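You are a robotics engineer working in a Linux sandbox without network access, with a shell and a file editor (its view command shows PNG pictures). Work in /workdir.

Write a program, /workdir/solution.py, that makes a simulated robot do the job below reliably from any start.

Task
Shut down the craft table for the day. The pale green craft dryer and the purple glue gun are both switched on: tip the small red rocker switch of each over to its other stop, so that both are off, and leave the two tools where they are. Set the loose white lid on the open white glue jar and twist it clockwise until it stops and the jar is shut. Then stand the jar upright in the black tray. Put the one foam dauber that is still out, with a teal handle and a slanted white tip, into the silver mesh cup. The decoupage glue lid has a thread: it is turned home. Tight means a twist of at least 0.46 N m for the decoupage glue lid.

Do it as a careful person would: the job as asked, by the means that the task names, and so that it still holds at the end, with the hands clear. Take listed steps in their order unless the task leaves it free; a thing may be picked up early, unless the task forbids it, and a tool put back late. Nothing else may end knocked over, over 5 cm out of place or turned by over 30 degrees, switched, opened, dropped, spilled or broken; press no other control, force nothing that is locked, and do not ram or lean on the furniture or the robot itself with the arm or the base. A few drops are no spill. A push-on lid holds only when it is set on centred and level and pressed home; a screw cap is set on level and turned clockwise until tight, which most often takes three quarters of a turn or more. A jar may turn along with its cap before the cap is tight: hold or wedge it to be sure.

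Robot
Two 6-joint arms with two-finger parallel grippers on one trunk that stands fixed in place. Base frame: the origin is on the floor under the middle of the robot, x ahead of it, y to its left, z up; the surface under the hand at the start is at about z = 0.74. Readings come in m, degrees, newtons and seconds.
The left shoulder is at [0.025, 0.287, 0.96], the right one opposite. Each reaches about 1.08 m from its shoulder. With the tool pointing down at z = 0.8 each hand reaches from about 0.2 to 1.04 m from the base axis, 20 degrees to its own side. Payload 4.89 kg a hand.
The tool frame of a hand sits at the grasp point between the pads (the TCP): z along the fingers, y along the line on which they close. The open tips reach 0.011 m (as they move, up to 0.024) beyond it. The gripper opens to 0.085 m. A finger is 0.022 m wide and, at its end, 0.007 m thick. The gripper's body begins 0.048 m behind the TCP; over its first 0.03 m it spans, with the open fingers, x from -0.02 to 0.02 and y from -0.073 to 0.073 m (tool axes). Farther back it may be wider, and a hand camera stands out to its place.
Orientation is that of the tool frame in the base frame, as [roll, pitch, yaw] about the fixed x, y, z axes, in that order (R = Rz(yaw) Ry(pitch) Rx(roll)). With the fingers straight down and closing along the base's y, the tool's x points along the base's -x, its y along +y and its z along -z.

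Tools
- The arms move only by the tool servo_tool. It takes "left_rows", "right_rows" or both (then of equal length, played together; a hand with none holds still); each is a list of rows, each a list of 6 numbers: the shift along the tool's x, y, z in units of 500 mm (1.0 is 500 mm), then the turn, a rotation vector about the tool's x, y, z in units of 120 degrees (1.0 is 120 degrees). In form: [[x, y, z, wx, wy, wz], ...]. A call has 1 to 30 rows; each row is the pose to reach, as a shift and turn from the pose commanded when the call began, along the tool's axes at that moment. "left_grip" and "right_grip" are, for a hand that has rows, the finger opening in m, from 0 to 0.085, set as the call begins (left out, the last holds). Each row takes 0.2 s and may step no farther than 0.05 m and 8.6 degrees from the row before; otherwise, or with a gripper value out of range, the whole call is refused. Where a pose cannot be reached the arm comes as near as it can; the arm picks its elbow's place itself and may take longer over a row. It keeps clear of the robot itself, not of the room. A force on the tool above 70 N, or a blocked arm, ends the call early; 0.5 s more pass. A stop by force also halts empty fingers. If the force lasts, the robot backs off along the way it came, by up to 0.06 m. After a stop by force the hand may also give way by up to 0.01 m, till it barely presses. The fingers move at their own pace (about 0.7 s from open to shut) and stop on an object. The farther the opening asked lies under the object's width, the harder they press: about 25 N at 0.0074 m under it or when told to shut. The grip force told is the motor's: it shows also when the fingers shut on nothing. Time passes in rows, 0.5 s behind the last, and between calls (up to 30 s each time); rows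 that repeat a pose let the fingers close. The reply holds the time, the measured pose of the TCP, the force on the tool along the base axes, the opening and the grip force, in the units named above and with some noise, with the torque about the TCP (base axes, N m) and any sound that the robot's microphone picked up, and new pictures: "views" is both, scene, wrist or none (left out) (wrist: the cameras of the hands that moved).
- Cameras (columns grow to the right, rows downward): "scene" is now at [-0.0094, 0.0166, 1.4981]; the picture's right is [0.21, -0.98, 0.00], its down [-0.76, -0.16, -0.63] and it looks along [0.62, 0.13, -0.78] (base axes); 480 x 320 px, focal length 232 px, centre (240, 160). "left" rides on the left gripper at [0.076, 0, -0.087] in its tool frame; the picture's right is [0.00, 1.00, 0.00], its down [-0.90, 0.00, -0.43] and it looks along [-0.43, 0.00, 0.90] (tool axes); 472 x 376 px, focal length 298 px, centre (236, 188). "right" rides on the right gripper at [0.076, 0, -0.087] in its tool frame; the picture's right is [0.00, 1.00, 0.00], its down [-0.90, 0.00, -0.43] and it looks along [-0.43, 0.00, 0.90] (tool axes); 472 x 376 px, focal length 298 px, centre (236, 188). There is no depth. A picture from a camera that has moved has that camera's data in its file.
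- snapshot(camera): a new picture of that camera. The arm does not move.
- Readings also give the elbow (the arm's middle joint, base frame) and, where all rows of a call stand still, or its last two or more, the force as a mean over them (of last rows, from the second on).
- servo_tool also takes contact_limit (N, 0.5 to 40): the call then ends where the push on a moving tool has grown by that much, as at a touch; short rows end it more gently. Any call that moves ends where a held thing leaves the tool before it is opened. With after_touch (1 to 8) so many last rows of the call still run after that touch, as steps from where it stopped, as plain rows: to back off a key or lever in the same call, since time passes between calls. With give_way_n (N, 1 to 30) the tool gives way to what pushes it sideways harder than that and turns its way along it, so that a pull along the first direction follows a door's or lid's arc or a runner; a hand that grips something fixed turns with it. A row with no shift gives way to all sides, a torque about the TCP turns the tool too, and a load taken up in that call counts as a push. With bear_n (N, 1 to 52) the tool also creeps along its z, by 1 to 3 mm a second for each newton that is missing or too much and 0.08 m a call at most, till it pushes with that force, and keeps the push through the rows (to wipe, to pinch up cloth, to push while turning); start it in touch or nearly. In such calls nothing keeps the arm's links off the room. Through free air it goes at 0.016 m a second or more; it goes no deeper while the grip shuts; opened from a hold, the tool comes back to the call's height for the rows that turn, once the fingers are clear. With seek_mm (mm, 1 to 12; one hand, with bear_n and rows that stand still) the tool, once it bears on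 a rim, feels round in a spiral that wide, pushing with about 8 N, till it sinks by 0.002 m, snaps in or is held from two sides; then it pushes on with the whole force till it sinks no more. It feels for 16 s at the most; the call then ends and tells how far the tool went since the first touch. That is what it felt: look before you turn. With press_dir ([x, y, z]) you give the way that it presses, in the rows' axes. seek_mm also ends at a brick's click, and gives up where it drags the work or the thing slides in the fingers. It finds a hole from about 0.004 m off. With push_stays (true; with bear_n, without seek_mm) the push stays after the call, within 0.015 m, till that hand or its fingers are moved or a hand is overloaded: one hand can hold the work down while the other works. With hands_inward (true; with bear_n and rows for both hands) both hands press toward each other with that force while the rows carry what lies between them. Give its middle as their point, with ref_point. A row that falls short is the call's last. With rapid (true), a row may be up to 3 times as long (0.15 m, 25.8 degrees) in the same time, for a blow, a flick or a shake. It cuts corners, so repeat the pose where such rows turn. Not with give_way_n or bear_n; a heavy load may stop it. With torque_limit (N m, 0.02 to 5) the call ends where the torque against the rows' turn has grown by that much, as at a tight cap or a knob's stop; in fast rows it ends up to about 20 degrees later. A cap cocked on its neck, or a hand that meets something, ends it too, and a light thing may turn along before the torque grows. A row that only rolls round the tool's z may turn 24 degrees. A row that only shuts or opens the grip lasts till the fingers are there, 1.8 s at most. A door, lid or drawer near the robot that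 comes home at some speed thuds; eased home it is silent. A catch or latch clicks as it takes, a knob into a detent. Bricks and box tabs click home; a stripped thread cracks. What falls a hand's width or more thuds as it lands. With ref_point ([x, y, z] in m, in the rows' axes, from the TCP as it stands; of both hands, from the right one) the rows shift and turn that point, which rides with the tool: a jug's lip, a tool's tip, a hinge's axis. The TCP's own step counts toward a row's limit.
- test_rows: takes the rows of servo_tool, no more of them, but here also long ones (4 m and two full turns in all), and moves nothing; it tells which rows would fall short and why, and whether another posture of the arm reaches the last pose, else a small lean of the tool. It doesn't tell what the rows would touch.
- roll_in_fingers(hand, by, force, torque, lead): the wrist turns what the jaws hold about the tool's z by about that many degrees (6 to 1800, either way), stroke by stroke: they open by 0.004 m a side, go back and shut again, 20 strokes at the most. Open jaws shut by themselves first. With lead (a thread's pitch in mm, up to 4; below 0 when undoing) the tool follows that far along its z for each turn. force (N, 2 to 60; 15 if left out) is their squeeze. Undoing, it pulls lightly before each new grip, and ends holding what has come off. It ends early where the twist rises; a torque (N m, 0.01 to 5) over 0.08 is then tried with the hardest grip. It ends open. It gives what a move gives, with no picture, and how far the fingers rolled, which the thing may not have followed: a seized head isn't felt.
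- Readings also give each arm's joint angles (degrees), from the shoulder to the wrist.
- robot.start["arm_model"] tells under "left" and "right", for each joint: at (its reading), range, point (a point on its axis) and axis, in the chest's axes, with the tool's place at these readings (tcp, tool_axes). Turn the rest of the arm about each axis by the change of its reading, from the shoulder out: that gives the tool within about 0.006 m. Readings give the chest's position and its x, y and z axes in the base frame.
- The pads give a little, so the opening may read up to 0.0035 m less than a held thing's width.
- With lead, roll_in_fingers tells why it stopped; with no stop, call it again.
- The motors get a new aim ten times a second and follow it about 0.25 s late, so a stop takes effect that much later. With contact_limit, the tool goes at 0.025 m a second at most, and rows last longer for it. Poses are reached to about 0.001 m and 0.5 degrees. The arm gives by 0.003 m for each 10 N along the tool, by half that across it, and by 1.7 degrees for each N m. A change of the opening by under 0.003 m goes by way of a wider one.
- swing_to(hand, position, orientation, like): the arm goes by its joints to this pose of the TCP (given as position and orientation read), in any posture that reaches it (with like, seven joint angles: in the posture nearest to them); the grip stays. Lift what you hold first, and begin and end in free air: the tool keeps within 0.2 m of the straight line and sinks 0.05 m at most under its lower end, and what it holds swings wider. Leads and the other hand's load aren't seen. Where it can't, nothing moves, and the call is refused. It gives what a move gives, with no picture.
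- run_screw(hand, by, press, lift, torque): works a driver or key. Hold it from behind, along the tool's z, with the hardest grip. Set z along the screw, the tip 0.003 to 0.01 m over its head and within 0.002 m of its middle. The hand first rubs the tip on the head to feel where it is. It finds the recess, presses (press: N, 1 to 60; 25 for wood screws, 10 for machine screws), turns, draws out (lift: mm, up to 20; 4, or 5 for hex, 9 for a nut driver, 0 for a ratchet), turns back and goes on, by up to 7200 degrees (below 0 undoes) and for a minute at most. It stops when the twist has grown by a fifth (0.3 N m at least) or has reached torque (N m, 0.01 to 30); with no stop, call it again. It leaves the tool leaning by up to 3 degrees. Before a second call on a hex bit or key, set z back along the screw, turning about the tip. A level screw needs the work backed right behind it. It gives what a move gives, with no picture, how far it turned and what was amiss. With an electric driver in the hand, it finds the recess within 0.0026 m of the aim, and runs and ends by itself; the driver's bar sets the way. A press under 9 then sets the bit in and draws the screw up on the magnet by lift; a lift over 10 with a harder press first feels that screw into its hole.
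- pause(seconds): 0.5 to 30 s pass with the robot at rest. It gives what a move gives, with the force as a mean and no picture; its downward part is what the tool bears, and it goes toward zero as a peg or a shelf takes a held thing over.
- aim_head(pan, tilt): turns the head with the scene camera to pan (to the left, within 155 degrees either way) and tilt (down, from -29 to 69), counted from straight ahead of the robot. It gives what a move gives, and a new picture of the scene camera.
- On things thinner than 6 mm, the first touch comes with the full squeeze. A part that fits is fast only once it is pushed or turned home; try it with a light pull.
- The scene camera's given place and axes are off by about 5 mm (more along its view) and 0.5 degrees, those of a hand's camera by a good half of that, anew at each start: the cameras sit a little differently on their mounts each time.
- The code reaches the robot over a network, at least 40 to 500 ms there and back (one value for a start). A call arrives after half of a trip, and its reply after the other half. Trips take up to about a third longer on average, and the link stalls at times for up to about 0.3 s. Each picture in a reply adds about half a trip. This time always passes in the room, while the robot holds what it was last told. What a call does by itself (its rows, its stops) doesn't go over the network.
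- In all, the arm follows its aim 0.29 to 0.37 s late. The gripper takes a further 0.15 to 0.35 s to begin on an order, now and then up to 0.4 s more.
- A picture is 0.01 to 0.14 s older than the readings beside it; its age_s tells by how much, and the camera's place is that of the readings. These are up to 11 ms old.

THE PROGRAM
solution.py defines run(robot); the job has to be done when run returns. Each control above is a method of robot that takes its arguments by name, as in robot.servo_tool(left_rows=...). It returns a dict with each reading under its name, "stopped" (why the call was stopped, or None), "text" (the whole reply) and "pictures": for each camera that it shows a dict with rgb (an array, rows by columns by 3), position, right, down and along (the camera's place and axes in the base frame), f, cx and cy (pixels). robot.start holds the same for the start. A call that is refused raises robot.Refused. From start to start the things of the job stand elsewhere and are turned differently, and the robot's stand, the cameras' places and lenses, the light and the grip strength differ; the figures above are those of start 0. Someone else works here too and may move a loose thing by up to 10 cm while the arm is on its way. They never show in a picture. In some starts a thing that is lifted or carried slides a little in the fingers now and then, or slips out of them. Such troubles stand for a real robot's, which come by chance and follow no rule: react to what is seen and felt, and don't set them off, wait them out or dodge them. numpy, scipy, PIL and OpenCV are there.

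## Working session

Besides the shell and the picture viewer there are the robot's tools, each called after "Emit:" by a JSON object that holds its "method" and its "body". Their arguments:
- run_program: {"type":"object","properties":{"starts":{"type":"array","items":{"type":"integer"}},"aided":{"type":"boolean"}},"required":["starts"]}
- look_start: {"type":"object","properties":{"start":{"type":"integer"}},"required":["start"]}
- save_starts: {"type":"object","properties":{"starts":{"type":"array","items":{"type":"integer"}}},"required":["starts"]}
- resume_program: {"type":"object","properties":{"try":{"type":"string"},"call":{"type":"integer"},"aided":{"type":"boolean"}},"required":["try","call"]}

Start 0 reads:
time: 0.0
left_position: [0.5386, 0.1548, 1.1141]
left_orientation: [180.0, 0.0, -180.0]
left_force: [-0.7, -1.3, 0.2]
left_ft_torque: [0.0, 0.02, -0.05]
left_gripper_width: 0.0853
left_finger_force: 0.1
left_joint angles: [14.8, 5.3, 0.0, 88.6, 94.0, 90.0, 14.8]
left_elbow: [0.0972, 0.4054, 1.3827]
right_position: [0.5094, -0.2339, 1.1061]
right_orientation: [180.0, 0.0, 180.0]
right_force: [0.1, -0.5, 0.5]
right_ft_torque: [-0.01, 0.0, 0.01]
right_gripper_width: 0.0851
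right_finger_force: 0.0
right_joint angles: [6.5, -3.1, 0.0, 98.4, 95.4, 90.0, 6.5]
right_elbow: [0.0341, -0.4138, 1.3835]
chest position: [0.0001, -0.0001, 0.96]
chest axes: [[1.0, -0.0002, 0.0], [0.0002, 1.0, 0.0], [0.0, 0.0, 1.0]]
head pan, tilt: [12.2, 51.0]
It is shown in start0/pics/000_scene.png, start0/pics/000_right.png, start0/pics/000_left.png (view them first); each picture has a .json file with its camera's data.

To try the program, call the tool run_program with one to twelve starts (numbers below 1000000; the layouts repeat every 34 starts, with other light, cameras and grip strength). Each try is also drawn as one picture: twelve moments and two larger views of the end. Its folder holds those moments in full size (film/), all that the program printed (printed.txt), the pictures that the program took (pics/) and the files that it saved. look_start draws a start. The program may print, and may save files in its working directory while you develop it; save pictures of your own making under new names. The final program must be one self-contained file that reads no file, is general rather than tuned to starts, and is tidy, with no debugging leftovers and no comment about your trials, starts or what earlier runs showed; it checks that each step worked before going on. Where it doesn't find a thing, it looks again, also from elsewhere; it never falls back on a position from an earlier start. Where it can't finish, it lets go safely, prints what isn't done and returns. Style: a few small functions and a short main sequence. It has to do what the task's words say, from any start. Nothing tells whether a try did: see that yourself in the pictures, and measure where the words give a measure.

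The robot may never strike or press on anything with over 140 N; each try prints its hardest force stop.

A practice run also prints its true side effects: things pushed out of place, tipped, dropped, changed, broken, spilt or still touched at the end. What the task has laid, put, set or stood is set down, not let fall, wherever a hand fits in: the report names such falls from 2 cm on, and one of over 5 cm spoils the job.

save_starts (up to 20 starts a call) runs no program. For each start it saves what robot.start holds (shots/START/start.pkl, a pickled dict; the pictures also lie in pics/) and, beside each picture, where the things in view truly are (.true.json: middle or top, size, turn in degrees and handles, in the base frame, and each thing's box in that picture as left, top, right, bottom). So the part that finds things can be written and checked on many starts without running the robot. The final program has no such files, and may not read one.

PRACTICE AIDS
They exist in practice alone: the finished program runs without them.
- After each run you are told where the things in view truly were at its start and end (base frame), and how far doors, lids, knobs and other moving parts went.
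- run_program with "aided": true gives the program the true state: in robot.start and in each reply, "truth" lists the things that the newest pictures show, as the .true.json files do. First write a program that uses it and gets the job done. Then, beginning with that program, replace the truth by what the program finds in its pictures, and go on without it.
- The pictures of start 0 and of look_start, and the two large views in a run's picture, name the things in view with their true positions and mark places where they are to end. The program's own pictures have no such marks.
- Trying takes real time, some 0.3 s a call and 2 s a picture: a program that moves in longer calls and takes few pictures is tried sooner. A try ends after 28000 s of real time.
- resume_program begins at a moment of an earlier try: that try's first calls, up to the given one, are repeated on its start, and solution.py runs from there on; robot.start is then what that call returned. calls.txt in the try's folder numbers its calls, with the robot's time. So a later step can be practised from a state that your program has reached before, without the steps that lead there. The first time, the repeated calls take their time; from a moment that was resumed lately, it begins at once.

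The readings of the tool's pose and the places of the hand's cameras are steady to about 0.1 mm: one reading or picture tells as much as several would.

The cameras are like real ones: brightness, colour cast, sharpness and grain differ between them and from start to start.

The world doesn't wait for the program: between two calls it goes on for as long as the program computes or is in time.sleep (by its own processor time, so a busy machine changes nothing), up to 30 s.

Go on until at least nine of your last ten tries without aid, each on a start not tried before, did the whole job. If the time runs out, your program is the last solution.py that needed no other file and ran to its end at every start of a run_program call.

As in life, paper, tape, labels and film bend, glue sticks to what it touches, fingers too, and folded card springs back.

```bash
cd /workdir; ls -laR . | head -50; cat start0/pics/*.json; nproc; free -g; python3 -c "import cv2, numpy, scipy; print(cv2.__version__, numpy.__version__, scipy.__version__)"; pip list 2>/dev/null
```

```text
.:
total 16
drwxr-xr-x  4 agent agent 4096 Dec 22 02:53 .
drwxr-xr-x 22 root  root  4096 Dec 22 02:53 ..
drwxr-xr-x  2 agent agent 4096 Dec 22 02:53 pics
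drwxr-xr-x  3 agent agent 4096 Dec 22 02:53 start0

./pics:
total 8
drwxr-xr-x 2 agent agent 4096 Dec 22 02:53 .
drwxr-xr-x 4 agent agent 4096 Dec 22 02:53 ..

./start0:
total 12
drwxr-xr-x 3 agent agent 4096 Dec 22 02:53 .
drwxr-xr-x 4 agent agent 4096 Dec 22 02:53 ..
drwxr-xr-x 2 agent agent 4096 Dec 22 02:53 pics

./start0/pics:
total 760
drwxr-xr-x 2 agent agent   4096 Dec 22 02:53 .
drwxr-xr-x 3 agent agent   4096 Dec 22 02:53 ..
-rw-r--r-- 1 agent agent    192 Jan  1  1970 000_left.json
-rw-r--r-- 1 agent agent 264500 Jan  1  1970 000_left.png
-rw-r--r-- 1 agent agent    194 Jan  1  1970 000_right.json
-rw-r--r-- 1 agent agent 248832 Jan  1  1970 000_right.png
-rw-r--r-- 1 agent agent    199 Jan  1  1970 000_scene.json
-rw-r--r-- 1 agent agent 239117 Jan  1  1970 000_scene.png
{"position": [0.4625, 0.1552, 1.201], "right": [0.0007, 1.0, 0.0], "down": [0.9025, -0.0006, 0.4308], "along": [0.4308, -0.0003, -0.9025], "f": 298.0, "cx": 236.0, "cy": 188.0, "age_s": 0.023}{"position": [0.433, -0.234, 1.1932], "right": [0.0009, 1.0, 0.0012], "down": [0.9023, -0.0014, 0.4311], "along": [0.4311, 0.0007, -0.9023], "f": 298.0, "cx": 236.0, "cy": 188.0, "age_s": 0.025}{"position": [-0.0094, 0.0166, 1.4981], "right": [0.2116, -0.9774, 0.0], "down": [-0.7595, -0.1644, -0.6294], "along": [0.6152, 0.1332, -0.7771], "f": 232.3, "cx": 240.0, "cy": 160.0, "age_s": 0.037}2
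               total        used        free      shared  buff/cache   available
Mem:               3           0           3           0           0           3
Swap:              0           0           0
4.12.0 2.3.5 1.16.1
```

View /workdir/start0/pics/000_scene.png

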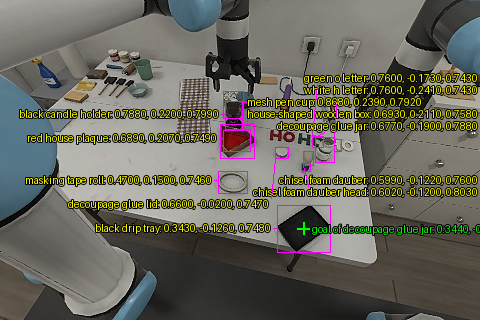

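View /workdir/start0/pics/000_right.png

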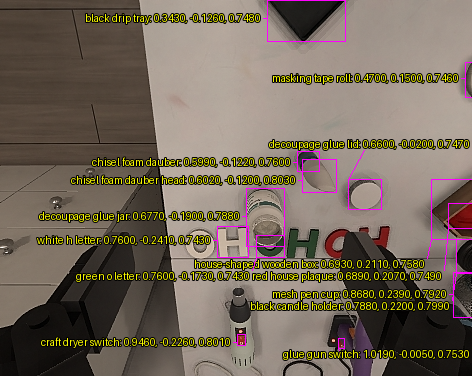

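View /workdir/start0/pics/000_left.png

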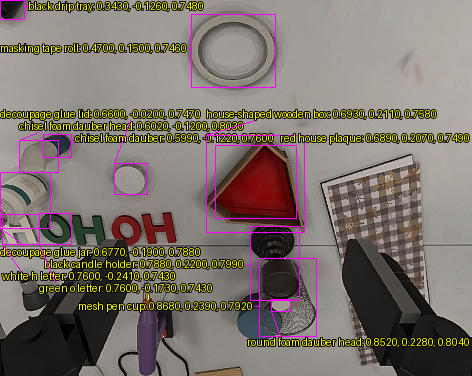

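Emit:
{"method": "save_starts", "body": {"starts": [0,1,2,3,4,5,6,7,8,9,10,11,12,13,14,15,16,17,18,19]}}

```text
shots/0: start.pkl, pics/000_scene.true.json, pics/000_right.true.json, pics/000_left.true.json
shots/1: start.pkl, pics/000_scene.true.json, pics/000_right.true.json, pics/000_left.true.json
shots/2: start.pkl, pics/000_scene.true.json, pics/000_right.true.json, pics/000_left.true.json
shots/3: start.pkl, pics/000_scene.true.json, pics/000_right.true.json, pics/000_left.true.json
shots/4: start.pkl, pics/000_scene.true.json, pics/000_right.true.json, pics/000_left.true.json
shots/5: start.pkl, pics/000_scene.true.json, pics/000_right.true.json, pics/000_left.true.json
shots/6: start.pkl, pics/000_scene.true.json, pics/000_right.true.json, pics/000_left.true.json
shots/7: start.pkl, pics/000_scene.true.json, pics/000_right.true.json, pics/000_left.true.json
shots/8: start.pkl, pics/000_scene.true.json, pics/000_right.true.json, pics/000_left.true.json
shots/9: start.pkl, pics/000_scene.true.json, pics/000_right.true.json, pics/000_left.true.json
shots/10: start.pkl, pics/000_scene.true.json, pics/000_right.true.json, pics/000_left.true.json
shots/11: start.pkl, pics/000_scene.true.json, pics/000_right.true.json, pics/000_left.true.json
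shots/12: start.pkl, pics/000_scene.true.json, pics/000_right.true.json, pics/000_left.true.json
shots/13: start.pkl, pics/000_scene.true.json, pics/000_right.true.json, pics/000_left.true.json
shots/14: start.pkl, pics/000_scene.true.json, pics/000_right.true.json, pics/000_left.true.json
shots/15: start.pkl, pics/000_scene.true.json, pics/000_right.true.json, pics/000_left.true.json
shots/16: start.pkl, pics/000_scene.true.json, pics/000_right.true.json, pics/000_left.true.json
shots/17: start.pkl, pics/000_scene.true.json, pics/000_right.true.json, pics/000_left.true.json
shots/18: start.pkl, pics/000_scene.true.json, pics/000_right.true.json, pics/000_left.true.json
shots/19: start.pkl, pics/000_scene.true.json, pics/000_right.true.json, pics/000_left.true.json
```

Emit:
{"method": "save_starts", "body": {"starts": [20,21,22,23]}}

```text
shots/20: start.pkl, pics/000_scene.true.json, pics/000_right.true.json, pics/000_left.true.json
shots/21: start.pkl, pics/000_scene.true.json, pics/000_right.true.json, pics/000_left.true.json
shots/22: start.pkl, pics/000_scene.true.json, pics/000_right.true.json, pics/000_left.true.json
shots/23: start.pkl, pics/000_scene.true.json, pics/000_right.true.json, pics/000_left.true.json
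```

```bash
cd /workdir; ls shots/0 shots/0/pics; for c in scene right left; do cat shots/0/pics/000_$c.true.json; echo; done; python3 -c "
import pickle
s=pickle.load(open('shots/0/start.pkl','rb'))
for k,v in s.items():
    if k=='pictures':
        for c,p in v.items(): print(c,{a:(b if a!='rgb' else b.shape) for a,b in p.items()})
    else: print(k,':',v)
"
```

```text
shots/0:
pics
start.pkl

shots/0/pics:
000_left.json
000_left.png
000_left.true.json
000_right.json
000_right.png
000_right.true.json
000_scene.json
000_scene.png
000_scene.true.json
{"time_s": 0.0, "things": [{"name": "craft dryer switch", "centre": [0.946, -0.226, 0.801], "handles": [[0.938, -0.227, 0.803]], "moves": "turns", "axis": [0.05, -1.0, -0.01], "pivot": [0.946, -0.226, 0.799], "now": 10.0, "shut_open": [-10.0, 10.0]}, {"name": "glue gun switch", "centre": [1.019, -0.005, 0.753], "handles": [[1.011, -0.005, 0.755]], "moves": "turns", "axis": [-0.04, -1.0, 0.0], "pivot": [1.019, -0.005, 0.751], "now": 10.0, "shut_open": [-10.0, 10.0]}, {"name": "decoupage glue jar", "centre": [0.677, -0.19, 0.788], "size": [0.056, 0.056, 0.096], "yaw": -31.0, "tilt": 0, "foot_top_z": [0.74, 0.836], "box": [315, 137, 334, 162]}, {"name": "black drip tray", "top": [0.344, -0.127, 0.743], "size": [0.083, 0.134], "yaw": -135.0}, {"name": "chisel foam dauber", "centre": [0.599, -0.122, 0.76], "size": [0.031, 0.031, 0.04], "yaw": -133.0, "tilt": 0, "foot_top_z": [0.74, 0.78], "box": [301, 163, 310, 171]}, {"name": "mesh pen cup", "centre": [0.868, 0.239, 0.792], "size": [0.093, 0.091, 0.103], "yaw": -90.0, "tilt": 0, "foot_top_z": [0.74, 0.843], "box": [223, 91, 243, 118]}, {"name": "chisel foam dauber head", "centre": [0.602, -0.12, 0.803], "corners": [[0.612, -0.13, 0.799], [0.611, -0.102, 0.829], [0.587, -0.112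, 0.793], [0.592, -0.136, 0.804]], "top_z": 0.838, "box": [303, 151, 313, 165]}, {"name": "masking tape roll", "centre": [0.47, 0.15, 0.746], "size": [0.115, 0.091, 0.012], "yaw": -90.0, "tilt": 0, "foot_top_z": [0.74, 0.752], "box": [218, 171, 247, 193]}, {"name": "house-shaped wooden box", "centre": [0.693, 0.211, 0.758], "size": [0.157, 0.149, 0.036], "yaw": -130.0, "tilt": 0, "foot_top_z": [0.74, 0.776], "box": [220, 124, 254, 158]}, {"name": "red house plaque", "centre": [0.689, 0.207, 0.749], "size": [0.132, 0.127, 0.011], "yaw": -130.0, "tilt": 0, "foot_top_z": [0.743, 0.754], "box": [223, 130, 250, 151]}, {"name": "black drip tray", "centre": [0.343, -0.126, 0.748], "size": [0.099, 0.153, 0.016], "yaw": -135.0, "tilt": 0, "foot_top_z": [0.74, 0.756], "box": [277, 205, 330, 252]}, {"name": "black candle holder", "centre": [0.788, 0.22, 0.799], "size": [0.08, 0.08, 0.119], "yaw": -90.0, "tilt": 0, "foot_top_z": [0.74, 0.859], "box": [225, 101, 242, 129]}, {"name": "decoupage glue lid", "centre": [0.66, -0.02, 0.747], "size": [0.051, 0.05, 0.015], "yaw": -90.0, "tilt": 0, "foot_top_z": [0.74, 0.755], "box": [275, 147, 288, 158]}, {"name": "white h letter", "centre": [0.76, -0.241, 0.743], "size": [0.052, 0.062, 0.006], "yaw": -87.0, "tilt": 0, "foot_top_z": [0.74, 0.746], "box": [334, 139, 341, 151]}, {"name": "green o letter", "centre": [0.76, -0.173, 0.743], "size": [0.052, 0.062, 0.006], "yaw": -84.0, "tilt": 0, "foot_top_z": [0.74, 0.746], "box": [312, 136, 323, 147]}, {"name": "round foam dauber head", "centre": [0.852, 0.228, 0.804], "corners": [[0.863, 0.217, 0.783], [0.858, 0.242, 0.781], [0.838, 0.234, 0.78], [0.846, 0.214, 0.804]], "top_z": 0.833}]}
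{"time_s": 0.0, "things": [{"name": "craft dryer switch", "centre": [0.946, -0.226, 0.801], "handles": [[0.938, -0.227, 0.803]], "moves": "turns", "axis": [0.05, -1.0, -0.01], "pivot": [0.946, -0.226, 0.799], "now": 10.0, "shut_open": [-10.0, 10.0], "box": [237, 334, 245, 345]}, {"name": "glue gun switch", "centre": [1.019, -0.005, 0.753], "handles": [[1.011, -0.005, 0.755]], "moves": "turns", "axis": [-0.04, -1.0, 0.0], "pivot": [1.019, -0.005, 0.751], "now": 10.0, "shut_open": [-10.0, 10.0], "box": [338, 338, 344, 348]}, {"name": "decoupage glue jar", "centre": [0.677, -0.19, 0.788], "size": [0.056, 0.056, 0.096], "yaw": -31.0, "tilt": 0, "foot_top_z": [0.74, 0.836], "box": [246, 188, 284, 246]}, {"name": "black drip tray", "top": [0.344, -0.127, 0.743], "size": [0.083, 0.134], "yaw": -135.0}, {"name": "chisel foam dauber", "centre": [0.599, -0.122, 0.76], "size": [0.031, 0.031, 0.04], "yaw": -133.0, "tilt": 0, "foot_top_z": [0.74, 0.78], "box": [297, 151, 319, 171]}, {"name": "mesh pen cup", "centre": [0.868, 0.239, 0.792], "size": [0.093, 0.091, 0.103], "yaw": -90.0, "tilt": 0, "foot_top_z": [0.74, 0.843], "box": [453, 272, 472, 317]}, {"name": "chisel foam dauber head", "centre": [0.602, -0.12, 0.803], "corners": [[0.612, -0.13, 0.799], [0.611, -0.102, 0.829], [0.587, -0.112, 0.793], [0.592, -0.136, 0.804]], "top_z": 0.838, "box": [302, 159, 336, 192]}, {"name": "masking tape roll", "centre": [0.47, 0.15, 0.746], "size": [0.115, 0.091, 0.012], "yaw": -90.0, "tilt": 0, "foot_top_z": [0.74, 0.752], "box": [465, 62, 472, 97]}, {"name": "house-shaped wooden box", "centre": [0.693, 0.211, 0.758], "size": [0.157, 0.149, 0.036], "yaw": -130.0, "tilt": 0, "foot_top_z": [0.74, 0.776], "box": [431, 179, 472, 239]}, {"name": "red house plaque", "centre": [0.689, 0.207, 0.749],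 "size": [0.132, 0.127, 0.011], "yaw": -130.0, "tilt": 0, "foot_top_z": [0.743, 0.754], "box": [448, 203, 472, 228]}, {"name": "black drip tray", "centre": [0.343, -0.126, 0.748], "size": [0.099, 0.153, 0.016], "yaw": -135.0, "tilt": 0, "foot_top_z": [0.74, 0.756], "box": [267, 0, 345, 41]}, {"name": "black candle holder", "centre": [0.788, 0.22, 0.799], "size": [0.08, 0.08, 0.119], "yaw": -90.0, "tilt": 0, "foot_top_z": [0.74, 0.859], "box": [456, 239, 472, 273]}, {"name": "decoupage glue lid", "centre": [0.66, -0.02, 0.747], "size": [0.051, 0.05, 0.015], "yaw": -90.0, "tilt": 0, "foot_top_z": [0.74, 0.755], "box": [348, 179, 381, 209]}, {"name": "white h letter", "centre": [0.76, -0.241, 0.743], "size": [0.052, 0.062, 0.006], "yaw": -87.0, "tilt": 0, "foot_top_z": [0.74, 0.746], "box": [217, 226, 248, 257]}, {"name": "green o letter", "centre": [0.76, -0.173, 0.743], "size": [0.052, 0.062, 0.006], "yaw": -84.0, "tilt": 0, "foot_top_z": [0.74, 0.746], "box": [256, 235, 284, 257]}, {"name": "round foam dauber head", "centre": [0.852, 0.228, 0.804], "corners": [[0.863, 0.217, 0.783], [0.858, 0.242, 0.781], [0.838, 0.234, 0.78], [0.846, 0.214, 0.804]], "top_z": 0.833}]}
{"time_s": 0.0, "things": [{"name": "craft dryer switch", "centre": [0.946, -0.226, 0.801], "handles": [[0.938, -0.227, 0.803]], "moves": "turns", "axis": [0.05, -1.0, -0.01], "pivot": [0.946, -0.226, 0.799], "now": 10.0, "shut_open": [-10.0, 10.0]}, {"name": "glue gun switch", "centre": [1.019, -0.005, 0.753], "handles": [[1.011, -0.005, 0.755]], "moves": "turns", "axis": [-0.04, -1.0, 0.0], "pivot": [1.019, -0.005, 0.751], "now": 10.0, "shut_open": [-10.0, 10.0]}, {"name": "decoupage glue jar", "centre": [0.677, -0.19, 0.788], "size": [0.056, 0.056, 0.096], "yaw": -31.0, "tilt": 0, "foot_top_z": [0.74, 0.836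], "box": [0, 172, 50, 228]}, {"name": "black drip tray", "top": [0.344, -0.127, 0.743], "size": [0.083, 0.134], "yaw": -135.0}, {"name": "chisel foam dauber", "centre": [0.599, -0.122, 0.76], "size": [0.031, 0.031, 0.04], "yaw": -133.0, "tilt": 0, "foot_top_z": [0.74, 0.78], "box": [43, 134, 71, 157]}, {"name": "mesh pen cup", "centre": [0.868, 0.239, 0.792], "size": [0.093, 0.091, 0.103], "yaw": -90.0, "tilt": 0, "foot_top_z": [0.74, 0.843], "box": [259, 258, 316, 336]}, {"name": "chisel foam dauber head", "centre": [0.602, -0.12, 0.803], "corners": [[0.612, -0.13, 0.799], [0.611, -0.102, 0.829], [0.587, -0.112, 0.793], [0.592, -0.136, 0.804]], "top_z": 0.838, "box": [19, 140, 58, 172]}, {"name": "masking tape roll", "centre": [0.47, 0.15, 0.746], "size": [0.115, 0.091, 0.012], "yaw": -90.0, "tilt": 0, "foot_top_z": [0.74, 0.752], "box": [191, 14, 275, 87]}, {"name": "house-shaped wooden box", "centre": [0.693, 0.211, 0.758], "size": [0.157, 0.149, 0.036], "yaw": -130.0, "tilt": 0, "foot_top_z": [0.74, 0.776], "box": [206, 135, 304, 232]}, {"name": "red house plaque", "centre": [0.689, 0.207, 0.749], "size": [0.132, 0.127, 0.011], "yaw": -130.0, "tilt": 0, "foot_top_z": [0.743, 0.754], "box": [215, 145, 296, 218]}, {"name": "black drip tray", "centre": [0.343, -0.126, 0.748], "size": [0.099, 0.153, 0.016], "yaw": -135.0, "tilt": 0, "foot_top_z": [0.74, 0.756], "box": [0, 0, 24, 19]}, {"name": "black candle holder", "centre": [0.788, 0.22, 0.799], "size": [0.08, 0.08, 0.119], "yaw": -90.0, "tilt": 0, "foot_top_z": [0.74, 0.859], "box": [250, 226, 299, 300]}, {"name": "decoupage glue lid", "centre": [0.66, -0.02, 0.747], "size": [0.051, 0.05, 0.015], "yaw": -90.0, "tilt": 0, "foot_top_z": [0.74, 0.755], "box": [114, 163, 147, 194]}, {"name": "white h letter", "centre": [0.76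, -0.241, 0.743], "size": [0.052, 0.062, 0.006], "yaw": -87.0, "tilt": 0, "foot_top_z": [0.74, 0.746], "box": [2, 214, 39, 244]}, {"name": "green o letter", "centre": [0.76, -0.173, 0.743], "size": [0.052, 0.062, 0.006], "yaw": -84.0, "tilt": 0, "foot_top_z": [0.74, 0.746], "box": [39, 213, 71, 244]}, {"name": "round foam dauber head", "centre": [0.852, 0.228, 0.804], "corners": [[0.863, 0.217, 0.783], [0.858, 0.242, 0.781], [0.838, 0.234, 0.78], [0.846, 0.214, 0.804]], "top_z": 0.833, "box": [271, 299, 290, 311]}]}
stopped : None
text : time: 0.0
left_position: [0.5386, 0.1548, 1.1141]
left_orientation: [180.0, 0.0, -180.0]
left_force: [-0.7, -1.3, 0.2]
left_ft_torque: [0.0, 0.02, -0.05]
left_gripper_width: 0.0853
left_finger_force: 0.1
left_joint angles: [14.8, 5.3, 0.0, 88.6, 94.0, 90.0, 14.8]
left_elbow: [0.0972, 0.4054, 1.3827]
right_position: [0.5094, -0.2339, 1.1061]
right_orientation: [180.0, 0.0, 180.0]
right_force: [0.1, -0.5, 0.5]
right_ft_torque: [-0.01, 0.0, 0.01]
right_gripper_width: 0.0851
right_finger_force: 0.0
right_joint angles: [6.5, -3.1, 0.0, 98.4, 95.4, 90.0, 6.5]
right_elbow: [0.0341, -0.4138, 1.3835]
chest position: [0.0001, -0.0001, 0.96]
chest axes: [[1.0, -0.0002, 0.0], [0.0002, 1.0, 0.0], [0.0, 0.0, 1.0]]
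head pan, tilt: [12.2, 51.0]
time : 0.0
left_position : [0.5386, 0.1548, 1.1141]
left_orientation : [180.0, 0.0, -180.0]
left_force : [-0.7, -1.3, 0.2]
left_ft_torque : [0.0, 0.02, -0.05]
left_gripper_width : 0.0853
left_finger_force : 0.1
left_joint angles : [14.8, 5.3, 0.0, 88.6, 94.0, 90.0, 14.8]
left_elbow : [0.0972, 0.4054, 1.3827]
right_position : [0.5094, -0.2339, 1.1061]
right_orientation : [180.0, 0.0, 180.0]
right_force : [0.1, -0.5, 0.5]
right_ft_torque : [-0.01, 0.0, 0.01]
right_gripper_width : 0.0851
right_finger_force : 0.0
right_joint angles : [6.5, -3.1, 0.0, 98.4, 95.4, 90.0, 6.5]
right_elbow : [0.0341, -0.4138, 1.3835]
chest position : [0.0001, -0.0001, 0.96]
chest axes : [[1.0, -0.0002, 0.0], [0.0002, 1.0, 0.0], [0.0, 0.0, 1.0]]
head pan, tilt : [12.2, 51.0]
scene {'position': array([-0.0094,  0.0166,  1.4981]), 'right': array([ 0.2116, -0.9774,  0.    ]), 'down': array([-0.7595, -0.1644, -0.6294]), 'along': array([ 0.6152,  0.1332, -0.7771]), 'f': 232.3, 'cx': 240.0, 'cy': 160.0, 'age_s': 0.037, 'rgb': (320, 480, 3)}
right {'position': array([ 0.433 , -0.234 ,  1.1932]), 'right': array([9.0e-04, 1.0e+00, 1.2e-03]), 'down': array([ 0.9023, -0.0014,  0.4311]), 'along': array([ 4.311e-01,  7.000e-04, -9.023e-01]), 'f': 298.0, 'cx': 236.0, 'cy': 188.0, 'age_s': 0.025, 'rgb': (376, 472, 3)}
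left {'position': array([0.4625, 0.1552, 1.201 ]), 'right': array([7.e-04, 1.e+00, 0.e+00]), 'down': array([ 9.025e-01, -6.000e-04,  4.308e-01]), 'along': array([ 4.308e-01, -3.000e-04, -9.025e-01]), 'f': 298.0, 'cx': 236.0, 'cy': 188.0, 'age_s': 0.023, 'rgb': (376, 472, 3)}
arm_model : {'left': {'at': [14.79, 5.31, 0.0, 88.65, 93.98, 89.99, 14.79], 'range': [[-170.0, 170.0], [-95.0, 112.0], [0.0, 0.0], [2.0, 164.0], [-66.0, 273.0], [-170.0, 170.0], [-175.0, 175.0]], 'point': [[0.06, 0.42, 0.0], [0.0248, 0.2866, 0.0], [0.0248, 0.2866, 0.0], [0.0963, 0.4032, 0.4232], [0.4744, 0.3033, 0.3961], [0.442, 0.1806, 0.3961], [0.5387, 0.155, 0.2961]], 'axis': [[0.0, 0.0, -1.0], [0.2553, 0.9669, 0.0], [0.0, 0.0, 0.0], [0.2553, 0.9669, 0.0], [-0.2553, -0.9669, 0.0], [0.9669, -0.2553, 0.0003], [-0.0002, 0.0003, 1.0]], 'slides': [False, False, False, False, False, False, False], 'tcp': [0.5387, 0.1549, 0.1541], 'tool_axes': [[-1.0, 0.0, -0.0002], [0.0, 1.0, -0.0003], [0.0002, -0.0003, -1.0]]}, 'right': {'at': [6.49, -3.1, 0.0, 98.42, 95.35, 89.96, 6.51], 'range': [[-170.0, 170.0], [-95.0, 112.0], [0.0, 0.0], [2.0, 164.0], [-66.0, 273.0], [-170.0, 170.0], [-175.0, 175.0]], 'point': [[0.06, -0.42, 0.0], [0.0444, -0.2829, 0.0], [0.0444, -0.2829, 0.0], [0.0364, -0.4156, 0.4244], [0.4242, -0.3715, 0.388], [0.4098, -0.2453, 0.388], [0.5092, -0.234, 0.2881]], 'axis': [[0.0, 0.0, 1.0], [-0.113, 0.9936, 0.0], [0.0, 0.0, 0.0], [-0.113, 0.9936, 0.0], [0.113, -0.9936, 0.0], [-0.9936, -0.113, -0.0005], [0.0005, 0.0007, -1.0]], 'slides': [False, False, False, False, False, False, False], 'tcp': [0.5093, -0.2339, 0.146], 'tool_axes': [[-1.0, 0.0004, -0.0005], [0.0004, 1.0, 0.0007], [0.0005, 0.0007, -1.0]]}}
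```

```bash
cd /workdir; mkdir -p v; cat > tools.py <<'E'
import pickle, json, numpy as np, cv2
from PIL import Image
def load(s): return pickle.load(open(f'/workdir/shots/{s}/start.pkl','rb'))
def truth(s):
    d={}
    for c in ('scene','left','right'):
        for t in json.load(open(f'/workdir/shots/{s}/pics/000_{c}.true.json'))['things']:
            n=t['name']+('_top' if 'top' in t else '')
            d.setdefault(n,t)
    return d
def sheet(ims,cols,path,scale=1):
    h=max(i.shape[0] for i in ims); w=max(i.shape[1] for i in ims)
    rows=(len(ims)+cols-1)//cols
    S=np.zeros((rows*h,cols*w,3),np.uint8)
    for k,i in enumerate(ims):
        if i.ndim==2: i=np.dstack([i]*3)
        S[k//cols*h:k//cols*h+i.shape[0],k%cols*w:k%cols*w+i.shape[1]]=i
    if scale!=1: S=cv2.resize(S,None,fx=scale,fy=scale,interpolation=cv2.INTER_CUBIC)
    Image.fromarray(S).save(path)
E
python3 -c "
from tools import *
sheet([load(s)['pictures']['scene']['rgb'] for s in range(12)],3,'v/a.png')
sheet([load(s)['pictures']['scene']['rgb'] for s in range(12,24)],3,'v/b.png')
p=load(0)['pictures']
sheet([p['left']['rgb'],p['right']['rgb']],2,'v/c.png',2)
for s in range(24):
    t=truth(s)
    print(s, load(s)['head pan, tilt'], np.round(load(s)['left_position'],2),np.round(load(s)['right_position'],2))
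    for n in ['craft dryer switch','glue gun switch','decoupage glue jar','decoupage glue lid','black drip tray','chisel foam dauber','mesh pen cup','black candle holder']:
        if n in t:
            x=t[n]; print('   ',n[:22].ljust(22),x['centre'],x.get('size',x.get('axis')),x.get('yaw',x.get('now')),x.get('tilt',''))
" | head -110
```

```text
0 [12.2, 51.0] [0.54 0.15 1.11] [ 0.51 -0.23  1.11]
    craft dryer switch     [0.946, -0.226, 0.801] [0.05, -1.0, -0.01] 10.0 
    glue gun switch        [1.019, -0.005, 0.753] [-0.04, -1.0, 0.0] 10.0 
    decoupage glue jar     [0.677, -0.19, 0.788] [0.056, 0.056, 0.096] -31.0 0
    decoupage glue lid     [0.66, -0.02, 0.747] [0.051, 0.05, 0.015] -90.0 0
    black drip tray        [0.343, -0.126, 0.748] [0.099, 0.153, 0.016] -135.0 0
    chisel foam dauber     [0.599, -0.122, 0.76] [0.031, 0.031, 0.04] -133.0 0
    mesh pen cup           [0.868, 0.239, 0.792] [0.093, 0.091, 0.103] -90.0 0
    black candle holder    [0.788, 0.22, 0.799] [0.08, 0.08, 0.119] -90.0 0
1 [-12.1, 44.1] [0.53 0.17 1.07] [ 0.57 -0.35  1.11]
    craft dryer switch     [0.946, -0.226, 0.801] [0.05, -1.0, -0.01] 10.0 
    glue gun switch        [1.019, -0.005, 0.753] [-0.04, -1.0, 0.0] 10.0 
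    decoupage glue jar     [0.548, -0.188, 0.788] [0.056, 0.056, 0.096] -48.0 0
    decoupage glue lid     [0.66, -0.02, 0.747] [0.051, 0.05, 0.015] -90.0 0
    chisel foam dauber     [0.617, -0.324, 0.76] [0.031, 0.031, 0.04] 103.0 0
    mesh pen cup           [0.868, 0.239, 0.792] [0.093, 0.091, 0.103] -90.0 0
    black candle holder    [0.788, 0.22, 0.799] [0.08, 0.08, 0.119] -90.0 0
2 [8.4, 52.3] [0.52 0.2  1.06] [ 0.55 -0.27  1.1 ]
    craft dryer switch     [0.896, -0.176, 0.801] [0.05, -1.0, -0.01] 10.0 
    glue gun switch        [0.969, 0.045, 0.753] [-0.04, -1.0, 0.0] 10.0 
    decoupage glue jar     [0.472, 0.013, 0.788] [0.056, 0.056, 0.096] 82.0 0
    decoupage glue lid     [0.61, 0.03, 0.747] [0.051, 0.05, 0.015] -90.0 0
    chisel foam dauber     [0.603, -0.146, 0.76] [0.031, 0.031, 0.04] 27.0 0
    mesh pen cup           [0.818, 0.289, 0.792] [0.093, 0.091, 0.103] -90.0 0
    black candle holder    [0.738, 0.27, 0.799] [0.08, 0.08, 0.119] -90.0 0
3 [-18.3, 45.3] [0.55 0.12 1.12] [ 0.49 -0.28  1.16]
    craft dryer switch     [0.896, -0.276, 0.801] [0.05, -1.0, -0.01] 10.0 
    glue gun switch        [0.969, -0.055, 0.753] [-0.03, -1.0, 0.0] 10.0 
    decoupage glue jar     [0.607, -0.24, 0.788] [0.056, 0.056, 0.096] -98.0 0
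    decoupage glue lid     [0.61, -0.07, 0.747] [0.051, 0.05, 0.015] -90.0 0
    chisel foam dauber     [0.496, -0.001, 0.76] [0.031, 0.031, 0.04] -16.0 0
    mesh pen cup           [0.818, 0.189, 0.792] [0.093, 0.091, 0.103] -90.0 0
    black candle holder    [0.737, 0.17, 0.799] [0.08, 0.08, 0.119] -90.0 0
4 [11.6, 49.9] [0.53 0.17 1.1 ] [ 0.48 -0.29  1.1 ]
    craft dryer switch     [0.946, -0.226, 0.801] [0.05, -1.0, -0.01] 10.0 
    glue gun switch        [1.019, -0.005, 0.753] [-0.04, -1.0, 0.0] 10.0 
    decoupage glue jar     [0.519, -0.197, 0.788] [0.056, 0.056, 0.096] 22.0 0
    decoupage glue lid     [0.66, -0.02, 0.747] [0.051, 0.05, 0.015] -90.0 0
    black drip tray        [0.389, 0.014, 0.748] [0.099, 0.153, 0.016] 96.0 0
    chisel foam dauber     [0.519, -0.328, 0.76] [0.031, 0.031, 0.04] 87.0 0
    mesh pen cup           [0.868, 0.239, 0.792] [0.093, 0.091, 0.103] -90.0 0
    black candle holder    [0.788, 0.22, 0.799] [0.08, 0.08, 0.119] -90.0 0
5 [-9.2, 55.9] [0.47 0.06 1.14] [ 0.58 -0.36  1.1 ]
    craft dryer switch     [0.896, -0.276, 0.801] [0.05, -1.0, -0.01] 10.0 
    decoupage glue jar     [0.554, -0.231, 0.788] [0.056, 0.056, 0.096] -63.0 0
    decoupage glue lid     [0.61, -0.07, 0.747] [0.051, 0.05, 0.015] -90.0 0
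    black drip tray        [0.361, -0.081, 0.748] [0.099, 0.153, 0.016] 7.0 0
    chisel foam dauber     [0.502, -0.37, 0.76] [0.031, 0.031, 0.04] 168.0 0
    mesh pen cup           [0.818, 0.189, 0.792] [0.093, 0.091, 0.103] -90.0 0
6 [6.4, 51.0] [0.5  0.26 1.12] [ 0.54 -0.17  1.15]
    craft dryer switch     [0.896, -0.176, 0.801] [0.05, -1.0, -0.01] 10.0 
    glue gun switch        [0.969, 0.045, 0.753] [-0.03, -1.0, 0.0] 10.0 
    decoupage glue jar     [0.507, 0.052, 0.788] [0.056, 0.056, 0.096] 134.0 0
    decoupage glue lid     [0.61, 0.03, 0.747] [0.051, 0.05, 0.015] -90.0 0
    chisel foam dauber     [0.514, -0.097, 0.76] [0.031, 0.031, 0.04] 156.0 0
    mesh pen cup           [0.818, 0.289, 0.792] [0.093, 0.091, 0.103] -90.0 0
    black candle holder    [0.737, 0.27, 0.799] [0.08, 0.08, 0.119] -90.0 0
7 [10.4, 48.3] [0.52 0.22 1.16] [ 0.39 -0.6   1.11]
    craft dryer switch     [0.896, -0.176, 0.801] [0.05, -1.0, -0.01] 10.0 
    glue gun switch        [0.969, 0.045, 0.753] [-0.04, -1.0, 0.0] 10.0 
    decoupage glue jar     [0.495, 0.087, 0.788] [0.056, 0.056, 0.096] -29.0 0
    chisel foam dauber     [0.621, -0.053, 0.76] [0.031, 0.031, 0.04] -172.0 0
    mesh pen cup           [0.818, 0.289, 0.792] [0.093, 0.091, 0.103] -90.0 0
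    black candle holder    [0.738, 0.27, 0.799] [0.08, 0.08, 0.119] -90.0 0
8 [0.1, 52.7] [0.58 0.23 1.09] [ 0.59 -0.37  1.07]
    craft dryer switch     [0.946, -0.226, 0.801] [0.05, -1.0, -0.01] 10.0 
    glue gun switch        [1.019, -0.005, 0.753] [-0.04, -1.0, 0.0] 10.0 
    decoupage glue jar     [0.529, -0.075, 0.788] [0.056, 0.056, 0.096] 83.0 0
    chisel foam dauber     [0.538, -0.311, 0.76] [0.031, 0.031, 0.04] 53.0 0
    mesh pen cup           [0.868, 0.239, 0.792] [0.093, 0.091, 0.103] -90.0 0
    black candle holder    [0.788, 0.22, 0.799] [0.08, 0.08, 0.119] -90.0 0
9 [-5.1, 52.2] [0.52 0.22 1.15] [ 0.5  -0.26  1.1 ]
    craft dryer switch     [0.896, -0.176, 0.801] [0.05, -1.0, -0.01] 10.0 
    glue gun switch        [0.969, 0.045, 0.753] [-0.04, -1.0, 0.0] 10.0 
    decoupage glue jar     [0.563, -0.15, 0.788] [0.056, 0.056, 0.096] 18.0 0
    black drip tray        [0.301, -0.074, 0.748] [0.099, 0.153, 0.016] 149.0 0
    chisel foam dauber     [0.521, -0.08, 0.76] [0.031, 0.031, 0.04] -44.0 0
    mesh pen cup           [0.818, 0.289, 0.792] [0.093, 0.091, 0.103] -90.0 0
    black candle holder    [0.738, 0.27, 0.799] [0.08, 0.08, 0.119] -90.0 0
10 [13.6, 56.3] [0.53 0.18 1.13] [ 0.63 -0.26  1.11]
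    craft dryer switch     [0.896, -0.176, 0.801] [0.05, -1.0, -0.01] 10.0 
    decoupage glue jar     [0.522, -0.144, 0.788] [0.056, 0.056, 0.096] -10.0 0
    decoupage glue lid     [0.61, 0.03, 0.747] [0.051, 0.05, 0.015] -90.0 0
    chisel foam dauber     [0.65, -0.053, 0.76] [0.031, 0.031, 0.04] 48.0 0
    mesh pen cup           [0.818, 0.289, 0.792] [0.093, 0.091, 0.103] -90.0 0
    black candle holder    [0.738, 0.27, 0.799] [0.08, 0.08, 0.119] -90.0 0
11 [-1.0, 55.6] [0.51 0.24 1.09] [ 0.66 -0.25  1.07]
    craft dryer switch     [0.896, -0.176, 0.801] [0.05, -1.0, -0.01] 10.0 
    glue gun switch        [0.969, 0.045, 0.753] [-0.04, -1.0, 0.0] 10.0 
    decoupage glue jar     [0.489, -0.054, 0.788] [0.056, 0.056, 0.096] 105.0 0
    chisel foam dauber     [0.585, -0.162, 0.76] [0.031, 0.031, 0.04] 81.0 0
    mesh pen cup           [0.818, 0.289, 0.792] [0.093, 0.091, 0.103] -90.0 0
    black candle holder    [0.738, 0.27, 0.799] [0.08, 0.08, 0.119] -90.0 0
12 [0.6, 45.8] [0.54 0.13 1.14] [ 0.61 -0.31  1.06]
    craft dryer switch     [0.896, -0.226, 0.801] [0.05, -1.0, -0.01] 10.0 
    decoupage glue jar     [0.498, -0.062, 0.788] [0.056, 0.056, 0.096] -70.0 0
    decoupage glue lid     [0.61, -0.02, 0.747] [0.051, 0.05, 0.015] -90.0 0
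    chisel foam dauber     [0.54, -0.308, 0.76] [0.031, 0.031, 0.04] 112.0 0
    mesh pen cup           [0.818, 0.239, 0.792] [0.093, 0.091, 0.103] -90.0 0
    black candle holder    [0.738, 0.22, 0.799] [0.08, 0.08, 0.119] -90.0 0
13 [0.6, 48.8] [0.54 0.15 1.14] [ 0.54 -0.39  1.13]
    craft dryer switch     [0.946, -0.226, 0.801] [0.05, -1.0, -0.01] 10.0 
    decoupage glue jar     [0.659, -0.182, 0.788] [0.056, 0.056, 0.096] -117.0 0
    decoupage glue lid     [0.66, -0.02, 0.747] [0.051, 0.05, 0.015] -90.0 0
    chisel foam dauber     [0.518, -0.226, 0.76] [0.031, 0.031, 0.04] -53.0 0
    mesh pen cup           [0.868, 0.239, 0.792] [0.093, 0.091, 0.103] -90.0 0
    black candle holder    [0.788, 0.22, 0.799] [0.08, 0.08, 0.119] -90.0 0
14 [-16.8, 46.4] [0.55 0.12 1.13] [ 0.64 -0.43  1.13]
    craft dryer switch     [0.896, -0.276, 0.801] [0.05, -1.0, -0.01] 10.0 
    glue gun switch        [0.969, -0.055, 0.753] [-0.03, -1.0, 0.0] 10.0 Exception ignored on flushing sys.stdout:
BrokenPipeError: [Errno 32] Broken pipe
```

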